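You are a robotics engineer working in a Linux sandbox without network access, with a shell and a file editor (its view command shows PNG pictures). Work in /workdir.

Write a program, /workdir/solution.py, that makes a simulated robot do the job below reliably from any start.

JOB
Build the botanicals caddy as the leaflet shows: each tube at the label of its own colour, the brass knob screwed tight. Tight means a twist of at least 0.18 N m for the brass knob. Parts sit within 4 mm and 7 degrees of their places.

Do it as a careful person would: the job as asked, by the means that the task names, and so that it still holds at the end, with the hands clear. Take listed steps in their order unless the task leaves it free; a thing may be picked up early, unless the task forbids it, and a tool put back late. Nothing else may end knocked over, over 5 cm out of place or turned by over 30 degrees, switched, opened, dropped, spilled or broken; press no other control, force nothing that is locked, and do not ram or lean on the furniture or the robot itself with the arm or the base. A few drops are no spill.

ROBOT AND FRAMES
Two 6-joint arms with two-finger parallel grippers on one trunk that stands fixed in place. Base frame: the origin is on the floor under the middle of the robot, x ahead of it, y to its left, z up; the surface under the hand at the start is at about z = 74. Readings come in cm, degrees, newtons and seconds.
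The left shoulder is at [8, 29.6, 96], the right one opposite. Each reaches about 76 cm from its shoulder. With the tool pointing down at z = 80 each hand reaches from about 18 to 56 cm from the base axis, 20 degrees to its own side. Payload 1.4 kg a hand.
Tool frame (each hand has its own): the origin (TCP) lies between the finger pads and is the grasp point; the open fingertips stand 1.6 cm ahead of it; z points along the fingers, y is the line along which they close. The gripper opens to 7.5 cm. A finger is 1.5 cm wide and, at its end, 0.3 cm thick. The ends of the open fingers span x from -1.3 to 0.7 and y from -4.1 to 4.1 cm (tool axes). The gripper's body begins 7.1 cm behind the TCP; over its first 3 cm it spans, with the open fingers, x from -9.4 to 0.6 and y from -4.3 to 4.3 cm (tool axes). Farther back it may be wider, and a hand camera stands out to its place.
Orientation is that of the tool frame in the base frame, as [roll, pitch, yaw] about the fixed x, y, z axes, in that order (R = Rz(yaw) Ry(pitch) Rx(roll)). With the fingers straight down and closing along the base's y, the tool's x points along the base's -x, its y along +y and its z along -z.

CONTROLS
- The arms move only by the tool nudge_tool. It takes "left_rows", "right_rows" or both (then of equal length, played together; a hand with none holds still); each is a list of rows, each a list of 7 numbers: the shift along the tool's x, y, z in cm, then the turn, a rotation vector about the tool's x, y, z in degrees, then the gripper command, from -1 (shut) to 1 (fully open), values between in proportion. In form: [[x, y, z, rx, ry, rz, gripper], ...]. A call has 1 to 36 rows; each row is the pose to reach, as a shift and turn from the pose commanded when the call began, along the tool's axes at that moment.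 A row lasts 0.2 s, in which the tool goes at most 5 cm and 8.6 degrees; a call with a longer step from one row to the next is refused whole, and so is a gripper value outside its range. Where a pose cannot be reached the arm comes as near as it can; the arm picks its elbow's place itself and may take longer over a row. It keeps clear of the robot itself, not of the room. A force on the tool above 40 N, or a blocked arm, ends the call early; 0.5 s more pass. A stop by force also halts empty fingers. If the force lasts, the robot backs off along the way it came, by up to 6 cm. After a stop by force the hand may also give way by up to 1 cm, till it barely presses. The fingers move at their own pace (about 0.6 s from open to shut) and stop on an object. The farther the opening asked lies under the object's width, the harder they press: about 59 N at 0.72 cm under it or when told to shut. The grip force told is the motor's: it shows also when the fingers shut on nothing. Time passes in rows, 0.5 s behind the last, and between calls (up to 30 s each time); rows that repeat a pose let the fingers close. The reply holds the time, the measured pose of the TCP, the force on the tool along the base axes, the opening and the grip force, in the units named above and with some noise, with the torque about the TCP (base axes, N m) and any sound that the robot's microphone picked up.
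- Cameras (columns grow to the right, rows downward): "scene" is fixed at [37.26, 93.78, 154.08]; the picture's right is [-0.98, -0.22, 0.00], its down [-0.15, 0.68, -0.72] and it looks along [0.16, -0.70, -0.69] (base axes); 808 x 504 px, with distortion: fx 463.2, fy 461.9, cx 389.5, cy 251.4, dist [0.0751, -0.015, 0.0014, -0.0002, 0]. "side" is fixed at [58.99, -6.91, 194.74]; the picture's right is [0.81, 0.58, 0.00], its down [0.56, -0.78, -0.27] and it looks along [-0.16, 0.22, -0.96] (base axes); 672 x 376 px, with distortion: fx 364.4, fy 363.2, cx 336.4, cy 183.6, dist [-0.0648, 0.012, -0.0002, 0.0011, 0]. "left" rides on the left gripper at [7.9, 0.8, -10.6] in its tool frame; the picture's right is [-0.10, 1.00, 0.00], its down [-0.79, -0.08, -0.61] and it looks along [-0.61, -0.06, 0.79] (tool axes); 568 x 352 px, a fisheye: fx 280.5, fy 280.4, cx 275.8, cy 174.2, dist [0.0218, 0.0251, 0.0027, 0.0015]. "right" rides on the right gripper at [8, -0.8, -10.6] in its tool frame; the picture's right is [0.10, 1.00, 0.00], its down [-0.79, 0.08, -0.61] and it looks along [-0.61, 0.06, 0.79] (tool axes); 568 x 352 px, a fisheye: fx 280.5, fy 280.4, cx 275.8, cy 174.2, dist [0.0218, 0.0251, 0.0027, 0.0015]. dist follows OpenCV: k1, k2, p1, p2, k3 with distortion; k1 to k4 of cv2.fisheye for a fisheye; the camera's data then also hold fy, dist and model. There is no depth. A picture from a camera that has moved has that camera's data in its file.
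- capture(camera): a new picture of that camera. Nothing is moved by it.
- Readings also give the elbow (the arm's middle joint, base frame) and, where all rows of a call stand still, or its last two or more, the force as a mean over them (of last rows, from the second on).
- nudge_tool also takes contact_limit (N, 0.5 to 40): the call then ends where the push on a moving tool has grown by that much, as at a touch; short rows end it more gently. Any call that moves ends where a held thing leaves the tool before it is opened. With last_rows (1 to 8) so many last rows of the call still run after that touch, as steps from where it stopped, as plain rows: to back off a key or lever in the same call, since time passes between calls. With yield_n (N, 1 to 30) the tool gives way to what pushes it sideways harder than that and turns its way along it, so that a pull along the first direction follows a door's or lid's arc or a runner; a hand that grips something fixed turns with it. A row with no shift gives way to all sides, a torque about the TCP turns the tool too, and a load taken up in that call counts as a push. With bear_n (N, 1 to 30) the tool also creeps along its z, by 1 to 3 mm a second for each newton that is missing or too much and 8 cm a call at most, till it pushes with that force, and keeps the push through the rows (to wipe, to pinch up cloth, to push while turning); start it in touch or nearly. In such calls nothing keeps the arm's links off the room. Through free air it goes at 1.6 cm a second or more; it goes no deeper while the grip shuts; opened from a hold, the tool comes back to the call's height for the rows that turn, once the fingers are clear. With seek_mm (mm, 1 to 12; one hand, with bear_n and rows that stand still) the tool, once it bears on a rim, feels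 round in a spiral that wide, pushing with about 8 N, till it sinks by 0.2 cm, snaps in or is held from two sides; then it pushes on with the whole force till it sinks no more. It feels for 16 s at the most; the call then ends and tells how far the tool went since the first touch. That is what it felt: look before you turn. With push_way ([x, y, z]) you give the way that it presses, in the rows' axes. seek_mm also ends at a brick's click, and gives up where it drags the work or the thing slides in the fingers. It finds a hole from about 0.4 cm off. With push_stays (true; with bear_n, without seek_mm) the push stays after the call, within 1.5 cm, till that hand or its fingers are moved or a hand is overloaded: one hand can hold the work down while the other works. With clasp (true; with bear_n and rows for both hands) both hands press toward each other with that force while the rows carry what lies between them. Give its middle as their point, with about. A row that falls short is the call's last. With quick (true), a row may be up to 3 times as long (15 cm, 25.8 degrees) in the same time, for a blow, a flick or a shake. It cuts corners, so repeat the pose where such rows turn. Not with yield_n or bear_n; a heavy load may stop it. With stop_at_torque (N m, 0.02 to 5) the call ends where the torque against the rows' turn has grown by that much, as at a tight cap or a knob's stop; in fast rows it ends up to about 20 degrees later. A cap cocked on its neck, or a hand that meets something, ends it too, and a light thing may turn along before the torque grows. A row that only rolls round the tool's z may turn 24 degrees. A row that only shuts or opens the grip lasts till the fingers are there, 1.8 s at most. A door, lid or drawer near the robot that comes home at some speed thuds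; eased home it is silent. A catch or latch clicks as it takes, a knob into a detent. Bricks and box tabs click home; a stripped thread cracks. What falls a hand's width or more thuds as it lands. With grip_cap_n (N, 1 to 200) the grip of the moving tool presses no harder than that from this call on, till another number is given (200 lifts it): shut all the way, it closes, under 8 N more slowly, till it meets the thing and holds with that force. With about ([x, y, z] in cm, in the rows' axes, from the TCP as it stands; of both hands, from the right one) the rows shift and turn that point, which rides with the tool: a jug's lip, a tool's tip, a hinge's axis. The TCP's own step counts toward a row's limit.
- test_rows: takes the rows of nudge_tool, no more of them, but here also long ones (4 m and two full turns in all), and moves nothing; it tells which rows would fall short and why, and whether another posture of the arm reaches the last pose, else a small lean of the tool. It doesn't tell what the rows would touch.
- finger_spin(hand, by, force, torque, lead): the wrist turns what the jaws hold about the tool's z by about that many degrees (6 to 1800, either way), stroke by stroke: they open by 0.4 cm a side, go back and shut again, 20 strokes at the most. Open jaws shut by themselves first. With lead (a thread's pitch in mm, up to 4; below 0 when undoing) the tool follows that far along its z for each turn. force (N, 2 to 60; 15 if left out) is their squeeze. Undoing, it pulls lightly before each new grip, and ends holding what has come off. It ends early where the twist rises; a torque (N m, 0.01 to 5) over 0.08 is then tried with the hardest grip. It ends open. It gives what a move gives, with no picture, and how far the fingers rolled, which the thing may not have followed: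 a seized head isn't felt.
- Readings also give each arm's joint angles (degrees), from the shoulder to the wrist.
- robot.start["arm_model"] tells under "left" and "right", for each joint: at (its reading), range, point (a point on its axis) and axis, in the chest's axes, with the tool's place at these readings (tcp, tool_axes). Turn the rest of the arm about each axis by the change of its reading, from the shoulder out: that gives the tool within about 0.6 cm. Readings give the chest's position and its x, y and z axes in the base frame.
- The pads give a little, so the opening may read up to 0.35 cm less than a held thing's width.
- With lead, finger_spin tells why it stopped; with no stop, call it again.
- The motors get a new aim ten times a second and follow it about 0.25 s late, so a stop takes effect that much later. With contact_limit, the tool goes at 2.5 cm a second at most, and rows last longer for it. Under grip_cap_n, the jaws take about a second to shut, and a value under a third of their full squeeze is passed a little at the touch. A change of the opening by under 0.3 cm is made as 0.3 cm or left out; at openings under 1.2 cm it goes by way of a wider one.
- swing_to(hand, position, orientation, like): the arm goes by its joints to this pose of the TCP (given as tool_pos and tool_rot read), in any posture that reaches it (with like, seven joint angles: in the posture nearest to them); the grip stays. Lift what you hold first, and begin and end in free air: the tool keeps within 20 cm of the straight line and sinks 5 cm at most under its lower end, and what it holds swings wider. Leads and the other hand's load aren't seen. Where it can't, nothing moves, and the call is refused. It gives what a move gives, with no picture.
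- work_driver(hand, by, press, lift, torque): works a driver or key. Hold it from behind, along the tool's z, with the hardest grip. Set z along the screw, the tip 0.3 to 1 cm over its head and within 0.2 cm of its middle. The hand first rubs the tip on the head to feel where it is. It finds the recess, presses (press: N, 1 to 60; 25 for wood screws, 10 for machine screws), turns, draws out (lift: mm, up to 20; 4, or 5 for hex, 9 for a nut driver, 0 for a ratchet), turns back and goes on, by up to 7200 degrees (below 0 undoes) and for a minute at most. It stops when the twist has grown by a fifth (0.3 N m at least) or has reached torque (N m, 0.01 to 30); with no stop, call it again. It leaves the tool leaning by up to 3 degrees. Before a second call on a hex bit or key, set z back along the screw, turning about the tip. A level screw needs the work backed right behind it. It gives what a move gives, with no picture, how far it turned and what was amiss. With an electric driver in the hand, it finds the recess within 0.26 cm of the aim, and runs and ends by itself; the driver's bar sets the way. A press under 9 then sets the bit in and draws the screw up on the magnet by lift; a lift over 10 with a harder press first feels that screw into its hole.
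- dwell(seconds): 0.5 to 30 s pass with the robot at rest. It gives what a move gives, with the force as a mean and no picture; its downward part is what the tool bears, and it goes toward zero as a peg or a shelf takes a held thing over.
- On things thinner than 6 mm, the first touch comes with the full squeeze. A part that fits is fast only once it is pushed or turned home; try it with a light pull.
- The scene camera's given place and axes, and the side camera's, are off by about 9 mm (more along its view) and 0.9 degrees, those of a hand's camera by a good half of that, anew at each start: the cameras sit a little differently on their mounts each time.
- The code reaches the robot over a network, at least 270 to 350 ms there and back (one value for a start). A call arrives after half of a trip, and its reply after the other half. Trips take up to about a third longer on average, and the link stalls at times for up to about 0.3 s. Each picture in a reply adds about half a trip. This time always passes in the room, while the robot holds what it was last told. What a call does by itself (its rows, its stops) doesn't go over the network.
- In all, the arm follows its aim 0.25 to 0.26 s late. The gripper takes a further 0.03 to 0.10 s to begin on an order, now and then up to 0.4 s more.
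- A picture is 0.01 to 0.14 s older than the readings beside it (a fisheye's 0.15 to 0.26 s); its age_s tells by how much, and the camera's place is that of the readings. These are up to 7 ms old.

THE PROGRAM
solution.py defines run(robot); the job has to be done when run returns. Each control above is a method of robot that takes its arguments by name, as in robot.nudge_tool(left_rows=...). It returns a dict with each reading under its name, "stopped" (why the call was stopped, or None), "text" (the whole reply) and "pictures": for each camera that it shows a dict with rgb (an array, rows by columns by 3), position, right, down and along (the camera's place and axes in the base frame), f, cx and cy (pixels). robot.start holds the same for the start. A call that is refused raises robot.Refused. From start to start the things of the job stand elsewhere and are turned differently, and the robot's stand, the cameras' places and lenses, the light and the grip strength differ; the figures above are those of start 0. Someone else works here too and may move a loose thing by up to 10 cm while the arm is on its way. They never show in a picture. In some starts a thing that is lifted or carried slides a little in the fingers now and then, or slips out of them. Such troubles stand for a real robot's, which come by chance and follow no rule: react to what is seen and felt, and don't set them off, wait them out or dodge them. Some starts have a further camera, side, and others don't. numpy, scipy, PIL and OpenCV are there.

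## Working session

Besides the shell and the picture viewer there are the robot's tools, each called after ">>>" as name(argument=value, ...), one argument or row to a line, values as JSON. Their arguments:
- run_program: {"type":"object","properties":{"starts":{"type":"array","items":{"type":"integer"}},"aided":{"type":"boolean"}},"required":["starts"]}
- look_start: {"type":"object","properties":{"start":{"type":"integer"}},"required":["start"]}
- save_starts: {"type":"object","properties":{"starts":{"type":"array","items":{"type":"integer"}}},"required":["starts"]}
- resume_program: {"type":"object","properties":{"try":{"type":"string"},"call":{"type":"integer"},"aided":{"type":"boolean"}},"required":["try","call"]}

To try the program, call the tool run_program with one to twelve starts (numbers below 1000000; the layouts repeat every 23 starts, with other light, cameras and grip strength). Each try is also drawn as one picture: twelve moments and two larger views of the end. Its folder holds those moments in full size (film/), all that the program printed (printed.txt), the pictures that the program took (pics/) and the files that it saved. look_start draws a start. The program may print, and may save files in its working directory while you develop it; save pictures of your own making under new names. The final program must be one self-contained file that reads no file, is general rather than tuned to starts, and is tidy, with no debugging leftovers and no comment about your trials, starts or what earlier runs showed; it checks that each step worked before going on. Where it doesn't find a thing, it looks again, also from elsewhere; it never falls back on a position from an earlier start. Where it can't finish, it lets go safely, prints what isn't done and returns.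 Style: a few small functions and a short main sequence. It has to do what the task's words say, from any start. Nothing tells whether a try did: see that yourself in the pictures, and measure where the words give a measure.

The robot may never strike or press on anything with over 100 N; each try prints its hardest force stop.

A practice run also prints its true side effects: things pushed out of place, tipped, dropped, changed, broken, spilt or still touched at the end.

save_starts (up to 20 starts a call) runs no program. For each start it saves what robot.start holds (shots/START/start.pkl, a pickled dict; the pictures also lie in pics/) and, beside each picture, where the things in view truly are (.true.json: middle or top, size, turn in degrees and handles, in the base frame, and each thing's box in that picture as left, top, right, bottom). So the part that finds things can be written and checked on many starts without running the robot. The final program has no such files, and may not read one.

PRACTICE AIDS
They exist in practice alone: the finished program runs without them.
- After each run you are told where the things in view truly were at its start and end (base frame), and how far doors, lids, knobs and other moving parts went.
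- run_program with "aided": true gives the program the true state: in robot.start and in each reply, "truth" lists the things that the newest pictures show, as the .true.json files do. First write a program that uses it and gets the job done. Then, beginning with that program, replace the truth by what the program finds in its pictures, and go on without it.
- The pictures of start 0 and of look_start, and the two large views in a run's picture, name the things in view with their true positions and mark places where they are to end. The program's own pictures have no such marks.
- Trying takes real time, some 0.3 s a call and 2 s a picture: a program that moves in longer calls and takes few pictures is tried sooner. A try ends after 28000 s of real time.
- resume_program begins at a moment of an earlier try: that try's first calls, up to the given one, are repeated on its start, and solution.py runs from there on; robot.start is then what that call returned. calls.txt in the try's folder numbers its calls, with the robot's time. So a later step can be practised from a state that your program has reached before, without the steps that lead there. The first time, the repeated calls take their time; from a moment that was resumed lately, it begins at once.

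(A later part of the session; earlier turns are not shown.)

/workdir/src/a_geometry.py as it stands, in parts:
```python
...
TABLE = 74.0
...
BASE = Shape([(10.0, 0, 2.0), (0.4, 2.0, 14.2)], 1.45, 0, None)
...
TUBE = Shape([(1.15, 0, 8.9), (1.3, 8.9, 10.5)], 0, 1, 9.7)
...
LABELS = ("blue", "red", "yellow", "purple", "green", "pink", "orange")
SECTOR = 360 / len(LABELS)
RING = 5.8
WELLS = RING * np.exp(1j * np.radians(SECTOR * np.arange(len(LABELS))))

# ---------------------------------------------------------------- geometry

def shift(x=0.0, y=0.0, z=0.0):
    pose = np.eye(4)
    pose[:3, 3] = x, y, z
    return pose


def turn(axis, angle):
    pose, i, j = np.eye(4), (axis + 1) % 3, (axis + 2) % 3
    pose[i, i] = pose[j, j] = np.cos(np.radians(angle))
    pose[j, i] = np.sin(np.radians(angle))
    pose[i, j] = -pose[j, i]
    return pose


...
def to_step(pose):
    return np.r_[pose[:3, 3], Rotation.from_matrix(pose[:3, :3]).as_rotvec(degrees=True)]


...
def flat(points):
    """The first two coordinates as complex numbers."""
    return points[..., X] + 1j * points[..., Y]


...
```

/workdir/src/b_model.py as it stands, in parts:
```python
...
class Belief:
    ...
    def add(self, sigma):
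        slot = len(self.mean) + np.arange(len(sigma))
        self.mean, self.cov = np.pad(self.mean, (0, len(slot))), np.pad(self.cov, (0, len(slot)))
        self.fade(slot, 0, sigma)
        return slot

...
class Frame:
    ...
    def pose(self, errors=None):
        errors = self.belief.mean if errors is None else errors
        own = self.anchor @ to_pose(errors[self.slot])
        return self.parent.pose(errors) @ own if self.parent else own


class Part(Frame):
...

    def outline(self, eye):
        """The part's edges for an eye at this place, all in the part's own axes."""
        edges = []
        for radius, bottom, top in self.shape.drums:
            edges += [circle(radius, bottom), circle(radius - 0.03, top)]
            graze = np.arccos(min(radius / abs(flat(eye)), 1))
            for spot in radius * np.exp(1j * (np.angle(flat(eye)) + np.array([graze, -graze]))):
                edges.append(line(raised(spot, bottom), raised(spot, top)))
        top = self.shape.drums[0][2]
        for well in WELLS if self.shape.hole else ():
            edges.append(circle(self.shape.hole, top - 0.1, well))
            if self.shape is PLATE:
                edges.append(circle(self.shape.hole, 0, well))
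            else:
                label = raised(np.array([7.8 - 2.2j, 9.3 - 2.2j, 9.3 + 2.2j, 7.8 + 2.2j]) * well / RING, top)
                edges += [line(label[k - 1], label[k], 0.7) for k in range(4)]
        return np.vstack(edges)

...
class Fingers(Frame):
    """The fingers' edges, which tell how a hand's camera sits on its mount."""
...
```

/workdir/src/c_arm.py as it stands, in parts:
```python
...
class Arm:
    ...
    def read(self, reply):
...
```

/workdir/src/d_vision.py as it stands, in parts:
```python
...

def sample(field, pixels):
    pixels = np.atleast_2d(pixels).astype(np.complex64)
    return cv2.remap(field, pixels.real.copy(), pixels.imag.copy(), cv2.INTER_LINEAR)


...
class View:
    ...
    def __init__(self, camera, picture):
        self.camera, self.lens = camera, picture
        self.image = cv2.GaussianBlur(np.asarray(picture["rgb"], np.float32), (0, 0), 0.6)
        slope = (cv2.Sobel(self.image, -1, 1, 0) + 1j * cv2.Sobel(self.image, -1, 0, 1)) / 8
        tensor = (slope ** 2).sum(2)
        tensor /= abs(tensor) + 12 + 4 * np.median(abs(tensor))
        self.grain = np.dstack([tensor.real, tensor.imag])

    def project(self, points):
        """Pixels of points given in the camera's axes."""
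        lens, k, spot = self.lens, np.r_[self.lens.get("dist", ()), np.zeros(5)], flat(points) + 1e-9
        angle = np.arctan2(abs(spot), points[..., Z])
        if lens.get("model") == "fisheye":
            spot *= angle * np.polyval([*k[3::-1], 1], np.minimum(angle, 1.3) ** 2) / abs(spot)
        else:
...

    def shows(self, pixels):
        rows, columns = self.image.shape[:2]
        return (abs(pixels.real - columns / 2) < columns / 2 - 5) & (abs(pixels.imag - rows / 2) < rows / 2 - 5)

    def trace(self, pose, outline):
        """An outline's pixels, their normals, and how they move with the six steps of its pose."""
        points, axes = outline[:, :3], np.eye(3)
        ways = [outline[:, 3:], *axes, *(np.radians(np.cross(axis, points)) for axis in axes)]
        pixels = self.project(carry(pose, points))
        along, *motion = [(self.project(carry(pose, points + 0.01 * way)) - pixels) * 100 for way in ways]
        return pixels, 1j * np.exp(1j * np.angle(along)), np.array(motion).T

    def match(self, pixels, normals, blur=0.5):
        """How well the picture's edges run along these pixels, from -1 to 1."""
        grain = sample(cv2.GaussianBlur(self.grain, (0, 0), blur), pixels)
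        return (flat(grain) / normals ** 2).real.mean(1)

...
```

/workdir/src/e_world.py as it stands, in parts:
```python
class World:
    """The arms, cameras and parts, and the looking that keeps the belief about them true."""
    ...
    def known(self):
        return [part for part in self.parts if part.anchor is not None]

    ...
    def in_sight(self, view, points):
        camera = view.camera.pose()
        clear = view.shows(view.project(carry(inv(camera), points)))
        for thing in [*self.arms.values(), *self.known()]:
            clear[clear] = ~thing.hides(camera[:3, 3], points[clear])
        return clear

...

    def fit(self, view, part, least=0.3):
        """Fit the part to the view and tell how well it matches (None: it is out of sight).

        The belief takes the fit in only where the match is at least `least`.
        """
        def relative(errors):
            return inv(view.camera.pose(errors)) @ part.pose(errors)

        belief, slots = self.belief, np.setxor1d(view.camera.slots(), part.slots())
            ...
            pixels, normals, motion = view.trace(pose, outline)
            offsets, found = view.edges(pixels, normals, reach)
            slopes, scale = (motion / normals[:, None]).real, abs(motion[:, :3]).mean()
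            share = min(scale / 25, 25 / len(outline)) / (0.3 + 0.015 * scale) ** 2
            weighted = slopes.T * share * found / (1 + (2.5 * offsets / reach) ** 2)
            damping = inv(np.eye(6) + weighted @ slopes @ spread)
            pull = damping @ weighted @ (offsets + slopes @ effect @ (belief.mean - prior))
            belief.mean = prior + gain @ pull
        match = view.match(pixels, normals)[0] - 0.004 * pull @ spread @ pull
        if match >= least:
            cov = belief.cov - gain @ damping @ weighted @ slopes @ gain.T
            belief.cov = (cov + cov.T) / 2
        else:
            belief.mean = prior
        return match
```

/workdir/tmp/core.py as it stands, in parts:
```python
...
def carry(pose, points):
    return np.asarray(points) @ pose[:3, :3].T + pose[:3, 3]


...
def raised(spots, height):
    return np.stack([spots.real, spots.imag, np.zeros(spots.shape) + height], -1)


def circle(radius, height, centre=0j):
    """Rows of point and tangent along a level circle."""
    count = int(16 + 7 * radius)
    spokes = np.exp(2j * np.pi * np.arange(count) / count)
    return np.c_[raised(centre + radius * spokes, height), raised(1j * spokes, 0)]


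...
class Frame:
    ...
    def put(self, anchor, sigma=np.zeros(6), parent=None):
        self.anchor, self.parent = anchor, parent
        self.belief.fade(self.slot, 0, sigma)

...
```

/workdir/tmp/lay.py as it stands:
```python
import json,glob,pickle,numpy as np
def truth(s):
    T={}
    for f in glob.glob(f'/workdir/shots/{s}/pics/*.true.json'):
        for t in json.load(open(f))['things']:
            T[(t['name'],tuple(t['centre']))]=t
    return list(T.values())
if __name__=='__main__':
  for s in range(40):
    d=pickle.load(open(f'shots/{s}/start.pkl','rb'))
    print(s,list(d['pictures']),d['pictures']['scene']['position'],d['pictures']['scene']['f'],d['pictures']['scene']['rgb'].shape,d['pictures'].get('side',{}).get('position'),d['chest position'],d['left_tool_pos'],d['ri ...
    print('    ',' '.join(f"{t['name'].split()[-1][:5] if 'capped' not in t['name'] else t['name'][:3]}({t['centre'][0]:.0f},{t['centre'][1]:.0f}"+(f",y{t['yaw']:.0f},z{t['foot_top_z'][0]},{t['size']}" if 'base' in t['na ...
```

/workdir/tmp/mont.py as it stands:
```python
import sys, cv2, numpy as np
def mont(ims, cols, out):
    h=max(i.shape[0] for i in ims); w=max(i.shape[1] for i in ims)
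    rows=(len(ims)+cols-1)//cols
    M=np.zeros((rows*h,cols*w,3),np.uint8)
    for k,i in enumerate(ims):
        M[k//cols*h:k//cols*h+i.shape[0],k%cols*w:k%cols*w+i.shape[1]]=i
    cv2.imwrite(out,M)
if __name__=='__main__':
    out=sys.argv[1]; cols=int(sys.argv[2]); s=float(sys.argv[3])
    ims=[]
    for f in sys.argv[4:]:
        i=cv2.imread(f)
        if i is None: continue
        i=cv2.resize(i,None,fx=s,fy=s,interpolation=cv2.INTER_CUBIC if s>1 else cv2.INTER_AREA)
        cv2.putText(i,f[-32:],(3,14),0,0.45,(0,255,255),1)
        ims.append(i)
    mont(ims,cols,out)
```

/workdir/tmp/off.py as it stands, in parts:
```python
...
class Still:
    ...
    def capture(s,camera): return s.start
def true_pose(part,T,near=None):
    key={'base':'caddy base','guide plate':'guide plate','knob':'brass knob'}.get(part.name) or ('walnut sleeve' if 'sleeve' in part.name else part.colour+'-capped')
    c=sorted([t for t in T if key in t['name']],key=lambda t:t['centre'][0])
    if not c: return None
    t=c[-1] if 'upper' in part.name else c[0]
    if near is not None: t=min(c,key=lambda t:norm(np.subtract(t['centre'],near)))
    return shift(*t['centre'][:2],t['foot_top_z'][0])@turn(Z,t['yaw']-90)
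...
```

View /workdir/tmp/a.png

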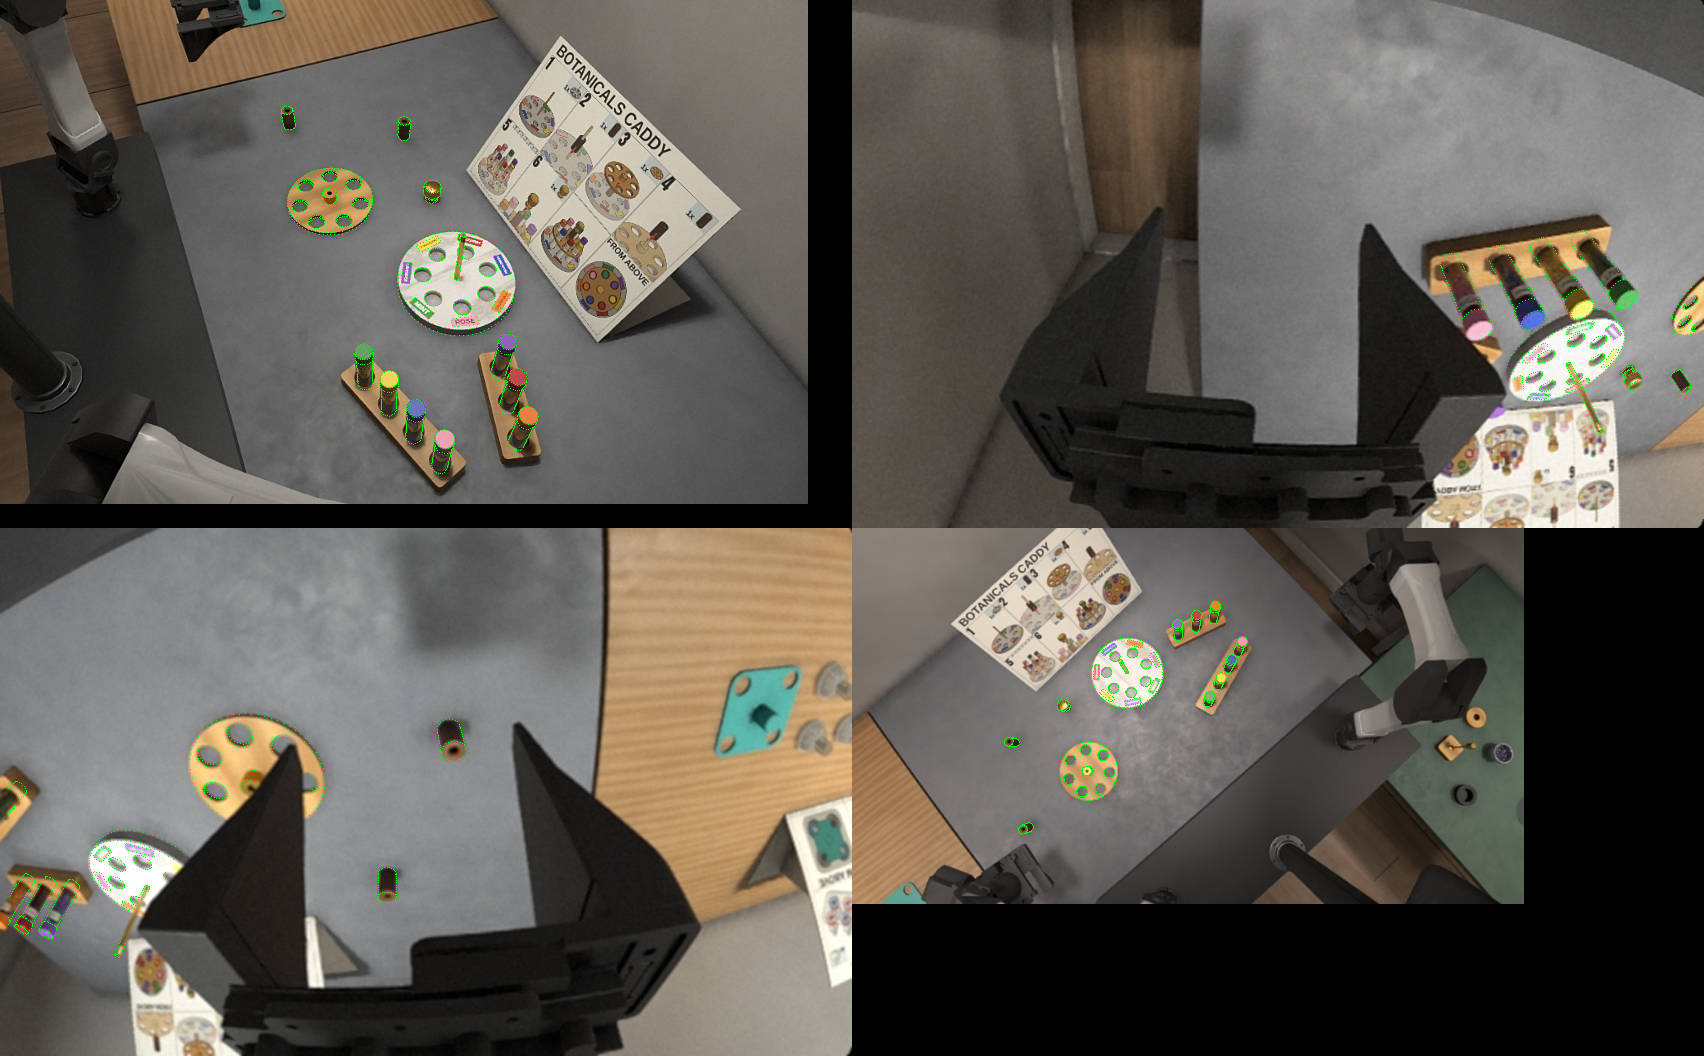

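```bash
cd /workdir/tmp && cat > t2.py <<'EOF'
from off import *
D={};ims=[];G=[]
for n,mean,q in pickle.load(open('t1.pkl','rb')):
    r=Still(n);w=World(r);T=truth(n);V=dict(zip(w.cameras,w.capture(*w.cameras)))
    for p in w.parts:
        tp=true_pose(p,T)
        if tp is not None:p.put(tp)
    w.belief.mean=mean[:len(w.belief.mean)]
    for k,v in V.items():
        g=raised((np.arange(30,70,2)[:,None]+1j*np.arange(-40,40,2)).ravel(),74.)
        g=g[w.in_sight(v,g)];grey=np.median(sample(v.image,v.project(carry(inv(v.camera.pose()),g)))[0],0);G.append(grey)
        for p in w.known():
            if (q[k,p.name] or 0)<.45: continue
            rad,b,t=p.shape.drums[p.shape.painted]
            if rad>5: P=circle(3.2,t)[:,:3]
            else: P=np.vstack([circle(rad*.6,t),circle(rad,(b+t)/2)])[:,:3]
            P=carry(p.pose(),P);P=P[w.in_sight(v,P)]
            if rad<5: c=carry(p.pose(),(0,0,(b+t)/2));P=c+(P-c)*.7
            if len(P)>8: D.setdefault(p.colour,[]).append(sample(v.image,v.project(carry(inv(v.camera.pose()),P)))[0]/grey)
        D.setdefault('table',[]).append(sample(v.image,v.project(carry(inv(v.camera.pose()),g[::9])))[0]/grey)
G=np.array(G);print('grey',np.percentile(G[:,1],[0,5,50,95,100]),np.percentile(G[:,0]/G[:,1],[0,50,100]),np.percentile(G[:,2]/G[:,1],[0,50,100]))
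im=np.full((500,1440,3),255,np.uint8)
for c,L in D.items():
    A=np.vstack(L).astype(np.float32);H=cv2.cvtColor(A[None],cv2.COLOR_RGB2HSV)[0]
    h0=np.degrees(np.angle(np.exp(1j*np.radians(H[:,0])).mean()));dh=(H[:,0]-h0+180)%360-180
    pc=[3,20,50,80,97]
    print('%-7s'%c,len(L),'h',(h0+np.percentile(dh,pc)).round(),'s',np.percentile(H[:,1],pc),'v',np.percentile(H[:,2],pc))
    for h,a in list(zip(H,A))[::3]: cv2.circle(im,(int((h[0]+60)%360*4),int(499-h[1]*499)),1,tuple(float(x) for x in (a[::-1]*110).clip(0,255)),-1)
cv2.imwrite('a.png',im)
EOF
OMP_NUM_THREADS=1 python3 t2.py
```

```text
grey [ 93.46 117.66 145.12 184.15 202.15] [0.92 1.03 1.14] [0.89 0.99 1.11]
marble  150 h [ 34.  59. 168. 208. 233.] s [0.01 0.02 0.04 0.07 0.17] v [1.27 1.54 1.74 1.89 2.01]
bamboo  146 h [32. 33. 35. 41. 59.] s [0.26 0.39 0.46 0.51 0.55] v [1.28 1.48 1.58 1.68 1.83]
red     105 h [-3. -3. -2. -1.  2.] s [0.49 0.62 0.7  0.75 0.79] v [0.64 1.04 1.51 1.62 1.72]
purple  102 h [-92. -90. -88. -84. -75.] s [0.32 0.42 0.48 0.51 0.54] v [0.54 1.03 1.53 1.66 1.76]
green   131 h [107. 118. 123. 126. 127.] s [0.3  0.4  0.48 0.52 0.56] v [0.37 0.58 1.26 1.37 1.47]
orange  105 h [23. 25. 28. 31. 36.] s [0.42 0.58 0.71 0.82 0.89] v [0.86 1.27 1.59 1.82 1.97]
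walnut  240 h [17. 21. 23. 24. 26.] s [0.26 0.36 0.42 0.5  0.75] v [0.24 0.36 0.58 0.85 1.07]
brass   103 h [39. 41. 43. 47. 61.] s [0.2  0.4  0.57 0.69 0.74] v [0.75 0.97 1.2  1.55 1.92]
table   160 h [-283. -153. -136.  -44.   36.] s [0.   0.01 0.02 0.04 0.5 ] v [0.4  0.87 1.02 1.13 1.42]
blue    128 h [-133. -131. -130. -128. -124.] s [0.46 0.57 0.62 0.66 0.7 ] v [0.39 0.49 1.01 1.49 1.62]
yellow  123 h [44. 46. 49. 59. 70.] s [0.23 0.53 0.72 0.82 0.87] v [0.58 0.74 1.25 1.7  1.98]
pink    99 h [-101.  -28.  -17.  -13.   -9.] s [0.09 0.23 0.34 0.43 0.46] v [0.63 0.81 1.44 1.7  1.92]
```

```bash
cd /workdir && python3 - <<'EOF'
import re
p='src/a_geometry.py';s=open(p).read()
s=s.replace('''

# ---------------------------------------------------------------- geometry''','''
# Ranges of hue, saturation and brightness, taking the table's grey as neutral and as 1.
COLOURS = {"marble": (-180, 180, 0.0, 0.2, 1.2, 9), "bamboo": (28, 62, 0.22, 0.66, 0.3, 9),
           "walnut": (8, 29, 0.2, 0.75, 0, 1.05), "brass": (36, 62, 0.3, 1, 0, 9),
           "blue": (-145, -115, 0.3, 1, 0, 9), "red": (-9, 9, 0.48, 1, 0, 9),
           "yellow": (42, 75, 0.5, 1, 0, 9), "purple": (-104, -65, 0.28, 1, 0, 9),
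           "green": (95, 150, 0.25, 1, 0, 9), "pink": (-55, -5, 0.15, 0.52, 0, 9),
           "orange": (16, 35, 0.58, 1, 0.5, 9)}


# ---------------------------------------------------------------- geometry''',1)
open(p,'w').write(s)
p='src/d_vision.py';s=open(p).read()
s=s.replace('''tensor.imag])
''','''tensor.imag])
        table = self.pixels(raised(TABLE_TOP[::8, ::8].ravel(), TABLE))
        shades = sample(self.image, table[self.shows(table)] if self.shows(table).any() else table)[0] + 1
        plain = np.ptp(shades, axis=1) / shades.max(1) + 0.5 * (abs(shades[:, 1] - 150) > 75)
        grey = np.median(shades[plain <= max(plain.min(), 0.25)], 0)
        self.hsv = cv2.cvtColor(self.image / grey, cv2.COLOR_RGB2HSV)
        self.hsv[..., 0] = (self.hsv[..., 0] + 180) % 360 - 180
''',1)
s=s.replace('''    def shows(self''','''    def pixels(self, points):
        return self.project(carry(inv(self.camera.pose()), points))

    def tinted(self, colour, points):
        """Whether the picture has this colour at each of these points, from 0 to 1."""
        low, high = COLOURS[colour][::2], COLOURS[colour][1::2]
        return sample(np.float32(((self.hsv >= low) & (self.hsv <= high)).all(2)), self.pixels(points))

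    def shows(self''',1)
s=s.replace('''def sample(field''','''TABLE_TOP = np.arange(16, 86, 0.4)[:, None] + 1j * np.arange(-56, 68, 0.4)


def sample(field''',1)
open(p,'w').write(s)
p='src/e_world.py';s=open(p).read()
s=s.replace('''        match = view.match(pixels, normals)[0] - 0.004 * pull @ spread @ pull
''','''        match = view.match(pixels, normals)[0] * self.paint(view, part) - 0.004 * pull @ spread @ pull
''')
s=s.replace('''    def fit(self''','''    def paint(self, view, part):
        """How far the part shows its own colour where it is thought to be, from 0 to 1."""
        if part not in self.parts[1:]:
            return 1
        radius, bottom, top = part.shape.drums[part.shape.painted]
        middle = (bottom + top) / 2
        spots = circle(4, top) if radius > RING else np.r_[circle(0.6 * radius, top), circle(radius, middle)]
        spots, centre = carry(part.pose(), spots[:, :3]), carry(part.pose(), (0, 0, middle))
        spots = spots[self.in_sight(view, spots)]
        return min(3 * view.tinted(part.colour, 0.7 * spots + 0.3 * centre).mean(), 1) if len(spots) > 3 else 0.7

    def fit(self''',1)
s+='''    def guesses(self, views, part):
        """Resting poses for the part at the patches of its colour that the views agree on."""
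        radius, bottom, top = part.shape.drums[part.shape.painted]
        foot, size, votes = TABLE + 0.6 * (part.shape is TUBE), radius / 0.4, 0
        for view in views:
            patch = view.tinted(part.colour, raised(TABLE_TOP, foot + (bottom + top) / 2))
            inner, outer = (cv2.GaussianBlur(patch, (0, 0), size * scale) for scale in (0.6, 1.2))
            votes = votes + (inner - outer).clip(0, 0.3)
        for other in self.known():
            if other is not part and other.pose()[Z, 3] < TABLE + 1:
                votes[abs(TABLE_TOP - flat(other.pose()[:, 3])) < other.shape.drums[0][0] + 0.8] = 0
        for _ in range(4):
            spot = TABLE_TOP.flat[votes.argmax()]
            if votes.max() > 0.08:
                yield shift(spot.real, spot.imag, foot)
            votes[abs(TABLE_TOP - spot) < radius + 1] = 0

    def find(self, views, part):
        """Look for the part all over the table; it counts as found where two views show it."""
        sigma = (2, 2, 0.1, 0.1, 0.1, 18) if part.shape.hole else (0.6, 0.6, 0.05, 0.3, 0.3, 0)
        part.put(None)
        best = 0.8, None, self.belief.mean, self.belief.cov
        before = best[2:]
        for guess in list(self.guesses(views, part)):
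            self.belief.mean, self.belief.cov = before
            part.put(guess, sigma)
            matches = [self.fit(view, part) or 0 for view in views]
            score = sum(match for match in matches if match > 0.3)
            if score > best[0] and sorted(matches)[-2] > 0.3:
                best = score, guess, self.belief.mean, self.belief.cov
        _, part.anchor, self.belief.mean, self.belief.cov = best
        return part.anchor is not None

    def read_labels(self, views):
        """Turn the base's frame so that its wells lie at the labels in their order."""
        strip = np.add.outer((8.1, 8.55, 9.0), 1j * np.linspace(-2, 2, 9)).ravel()
        spots = carry(self.base.pose(), raised(np.outer(WELLS / RING, strip), BASE.drums[0][2]))
        seen = np.array([sum(view.tinted(colour, spots).mean(1) for view in views) for colour in LABELS])
        votes = [np.trace(np.roll(seen, -step, 1)) for step in range(len(LABELS))]
        step = np.argmax(votes)
        self.base.renumber(step)
        return sorted(votes),np.roll(seen,-step,1)

'''
open(p,'w').write(s)
p='src/b_model.py';s=open(p).read()
s=s.replace('''    def outline(self, eye):''','''    def renumber(self, wells):
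        """Turn the part's axes on by so many wells, with all that is known about it."""
        change, mix = turn(Z, SECTOR * wells), np.eye(len(self.belief.mean))
        mix[np.ix_(self.slot, self.slot)] = np.kron(np.eye(2), change[:3, :3].T)
        self.belief.mean, self.belief.cov = mix @ self.belief.mean, mix @ self.belief.cov @ mix.T
        self.anchor = self.anchor @ change

    def outline(self, eye):''',1)
open(p,'w').write(s)
EOF
cd tmp; cat > t3.py <<'EOF'
from off import *
from multiprocessing import Pool
def one(a):
    n,cams=a
    r=Still(n);w=World(r);T=truth(n);V=w.capture(*cams);t0=time.time();s='%d %d'%(n,len(cams))
    for v in V[-2:]: w.fit(v,Fingers(w.belief,np.eye(4),parent=v.camera.parent))
    for p in w.parts:
        ok=w.find(V,p)
        if not ok: s+=' NO:'+p.name;continue
        tp=true_pose(p,T,p.pose()[:3,3]);e=norm(tp[:2,3]-p.pose()[:2,3])
        if p is w.base:
            vo,seen=w.read_labels(V);s+=' base %.1f yaw %.0f votes %.1f/%.1f diag %d'%(e,to_step(inv(tp)@p.pose())[5],vo[-1],vo[-2],(seen.argmax(1)==np.arange(7)).sum())
        elif e>1.6: s+=' BAD:%s %.1f'%(p.name,e)
    return s+' %.0fs'%(time.time()-t0)
with Pool(2) as P:
    for s in P.imap(one,[(n,('scene','side','left','right')) for n in range(40)]): print(s,flush=True)
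EOF
time OMP_NUM_THREADS=1 python3 t3.py
```

```text
0 4 base 0.6 yaw 1 votes 3.8/0.0 diag 7 9s
1 4 base 0.4 yaw -2 votes 4.8/0.0 diag 6 9s
2 4 base 0.4 yaw -0 votes 3.9/0.3 diag 6 9s
3 4 base 0.4 yaw -0 votes 9.2/0.2 diag 7 9s
4 4 base 0.6 yaw -1 votes 5.1/0.6 diag 7 9s
5 4 base 1.1 yaw 1 votes 8.9/0.0 diag 7 BAD:lower sleeve 1.9 BAD:upper sleeve 1.9 BAD:knob 1.6 10s
6 4 base 0.7 yaw -0 votes 3.2/0.0 diag 6 BAD:green tube 1.7 BAD:pink tube 1.9 BAD:orange tube 1.9 8s
7 4 base 0.6 yaw -0 votes 7.4/0.2 diag 7 9s
8 4 base 0.6 yaw 0 votes 5.2/0.8 diag 6 8s
9 4 base 0.7 yaw -0 votes 2.1/0.0 diag 6 9s
10 4 base 0.3 yaw -0 votes 3.9/0.0 diag 6 9s
11 4 base 0.6 yaw 0 votes 4.3/0.0 diag 7 NO:blue tube NO:orange tube 8s
12 4 base 0.3 yaw 0 votes 5.4/0.0 diag 7 9s
13 4 base 0.4 yaw -0 votes 8.4/0.0 diag 7 8s
14 4 base 0.3 yaw -1 votes 7.5/0.5 diag 6 8s
15 4 base 0.2 yaw 1 votes 10.8/0.1 diag 7 8s
16 4 base 0.4 yaw -0 votes 1.2/0.0 diag 4 BAD:upper sleeve 37.0 9s
17 4 base 0.7 yaw -0 votes 3.7/0.1 diag 7 9s
18 4 base 1.4 yaw -1 votes 5.3/0.0 diag 6 BAD:blue tube 1.9 BAD:red tube 1.8 BAD:yellow tube 1.9 BAD:purple tube 1.9 BAD:green tube 1.9 BAD:pink tube 2.4 BAD:orange tube 2.3 8s
19 4 base 0.3 yaw -1 votes 4.4/0.1 diag 7 NO:blue tube NO:yellow tube NO:pink tube 9s
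20 4 base 0.5 yaw 1 votes 1.7/0.6 diag 3 10s
21 4 base 0.3 yaw -0 votes 10.7/0.7 diag 7 9s
22 4 base 0.5 yaw 0 votes 4.8/0.5 diag 5 8s
23 4 base 0.6 yaw 1 votes 5.0/0.0 diag 7 8s
24 4 base 0.6 yaw -1 votes 5.1/0.9 diag 6 9s
25 4 base 0.1 yaw -0 votes 5.0/0.0 diag 7 NO:blue tube NO:red tube NO:yellow tube NO:pink tube NO:orange tube 8s
26 4 base 0.6 yaw 1 votes 7.1/0.0 diag 7 8s
27 4 base 0.5 yaw -1 votes 4.7/0.6 diag 7 7s
28 4 base 0.7 yaw 0 votes 6.9/0.4 diag 6 7s
29 4 base 1.1 yaw -1 votes 4.0/0.0 diag 5 BAD:red tube 1.7 BAD:yellow tube 1.8 BAD:purple tube 1.7 BAD:green tube 1.8 BAD:pink tube 2.0 BAD:orange tube 2.1 7s
30 4 base 0.6 yaw -0 votes 2.1/0.1 diag 5 8s
31 4 base 0.3 yaw 0 votes 6.2/0.0 diag 7 8s
32 4 base 0.3 yaw 0 votes 2.9/0.0 diag 5 7s
33 4 base 0.7 yaw 0 votes 7.0/0.0 diag 7 7s
34 4 base 0.4 yaw 0 votes 6.5/0.1 diag 7 7s
35 4 base 0.8 yaw -1 votes 7.9/0.1 diag 7 NO:yellow tube BAD:orange tube 1.6 7s
36 4 base 0.7 yaw -0 votes 1.7/0.3 diag 5 7s
37 4 base 0.2 yaw -1 votes 3.6/0.1 diag 5 7s
38 4 base 0.3 yaw 0 votes 1.4/0.1 diag 4 7s
39 4 base 0.1 yaw 1 votes 2.6/0.7 diag 4 NO:orange tube 7s
real	2m46.613s
user	5m17.550s
sys	0m10.084s
```

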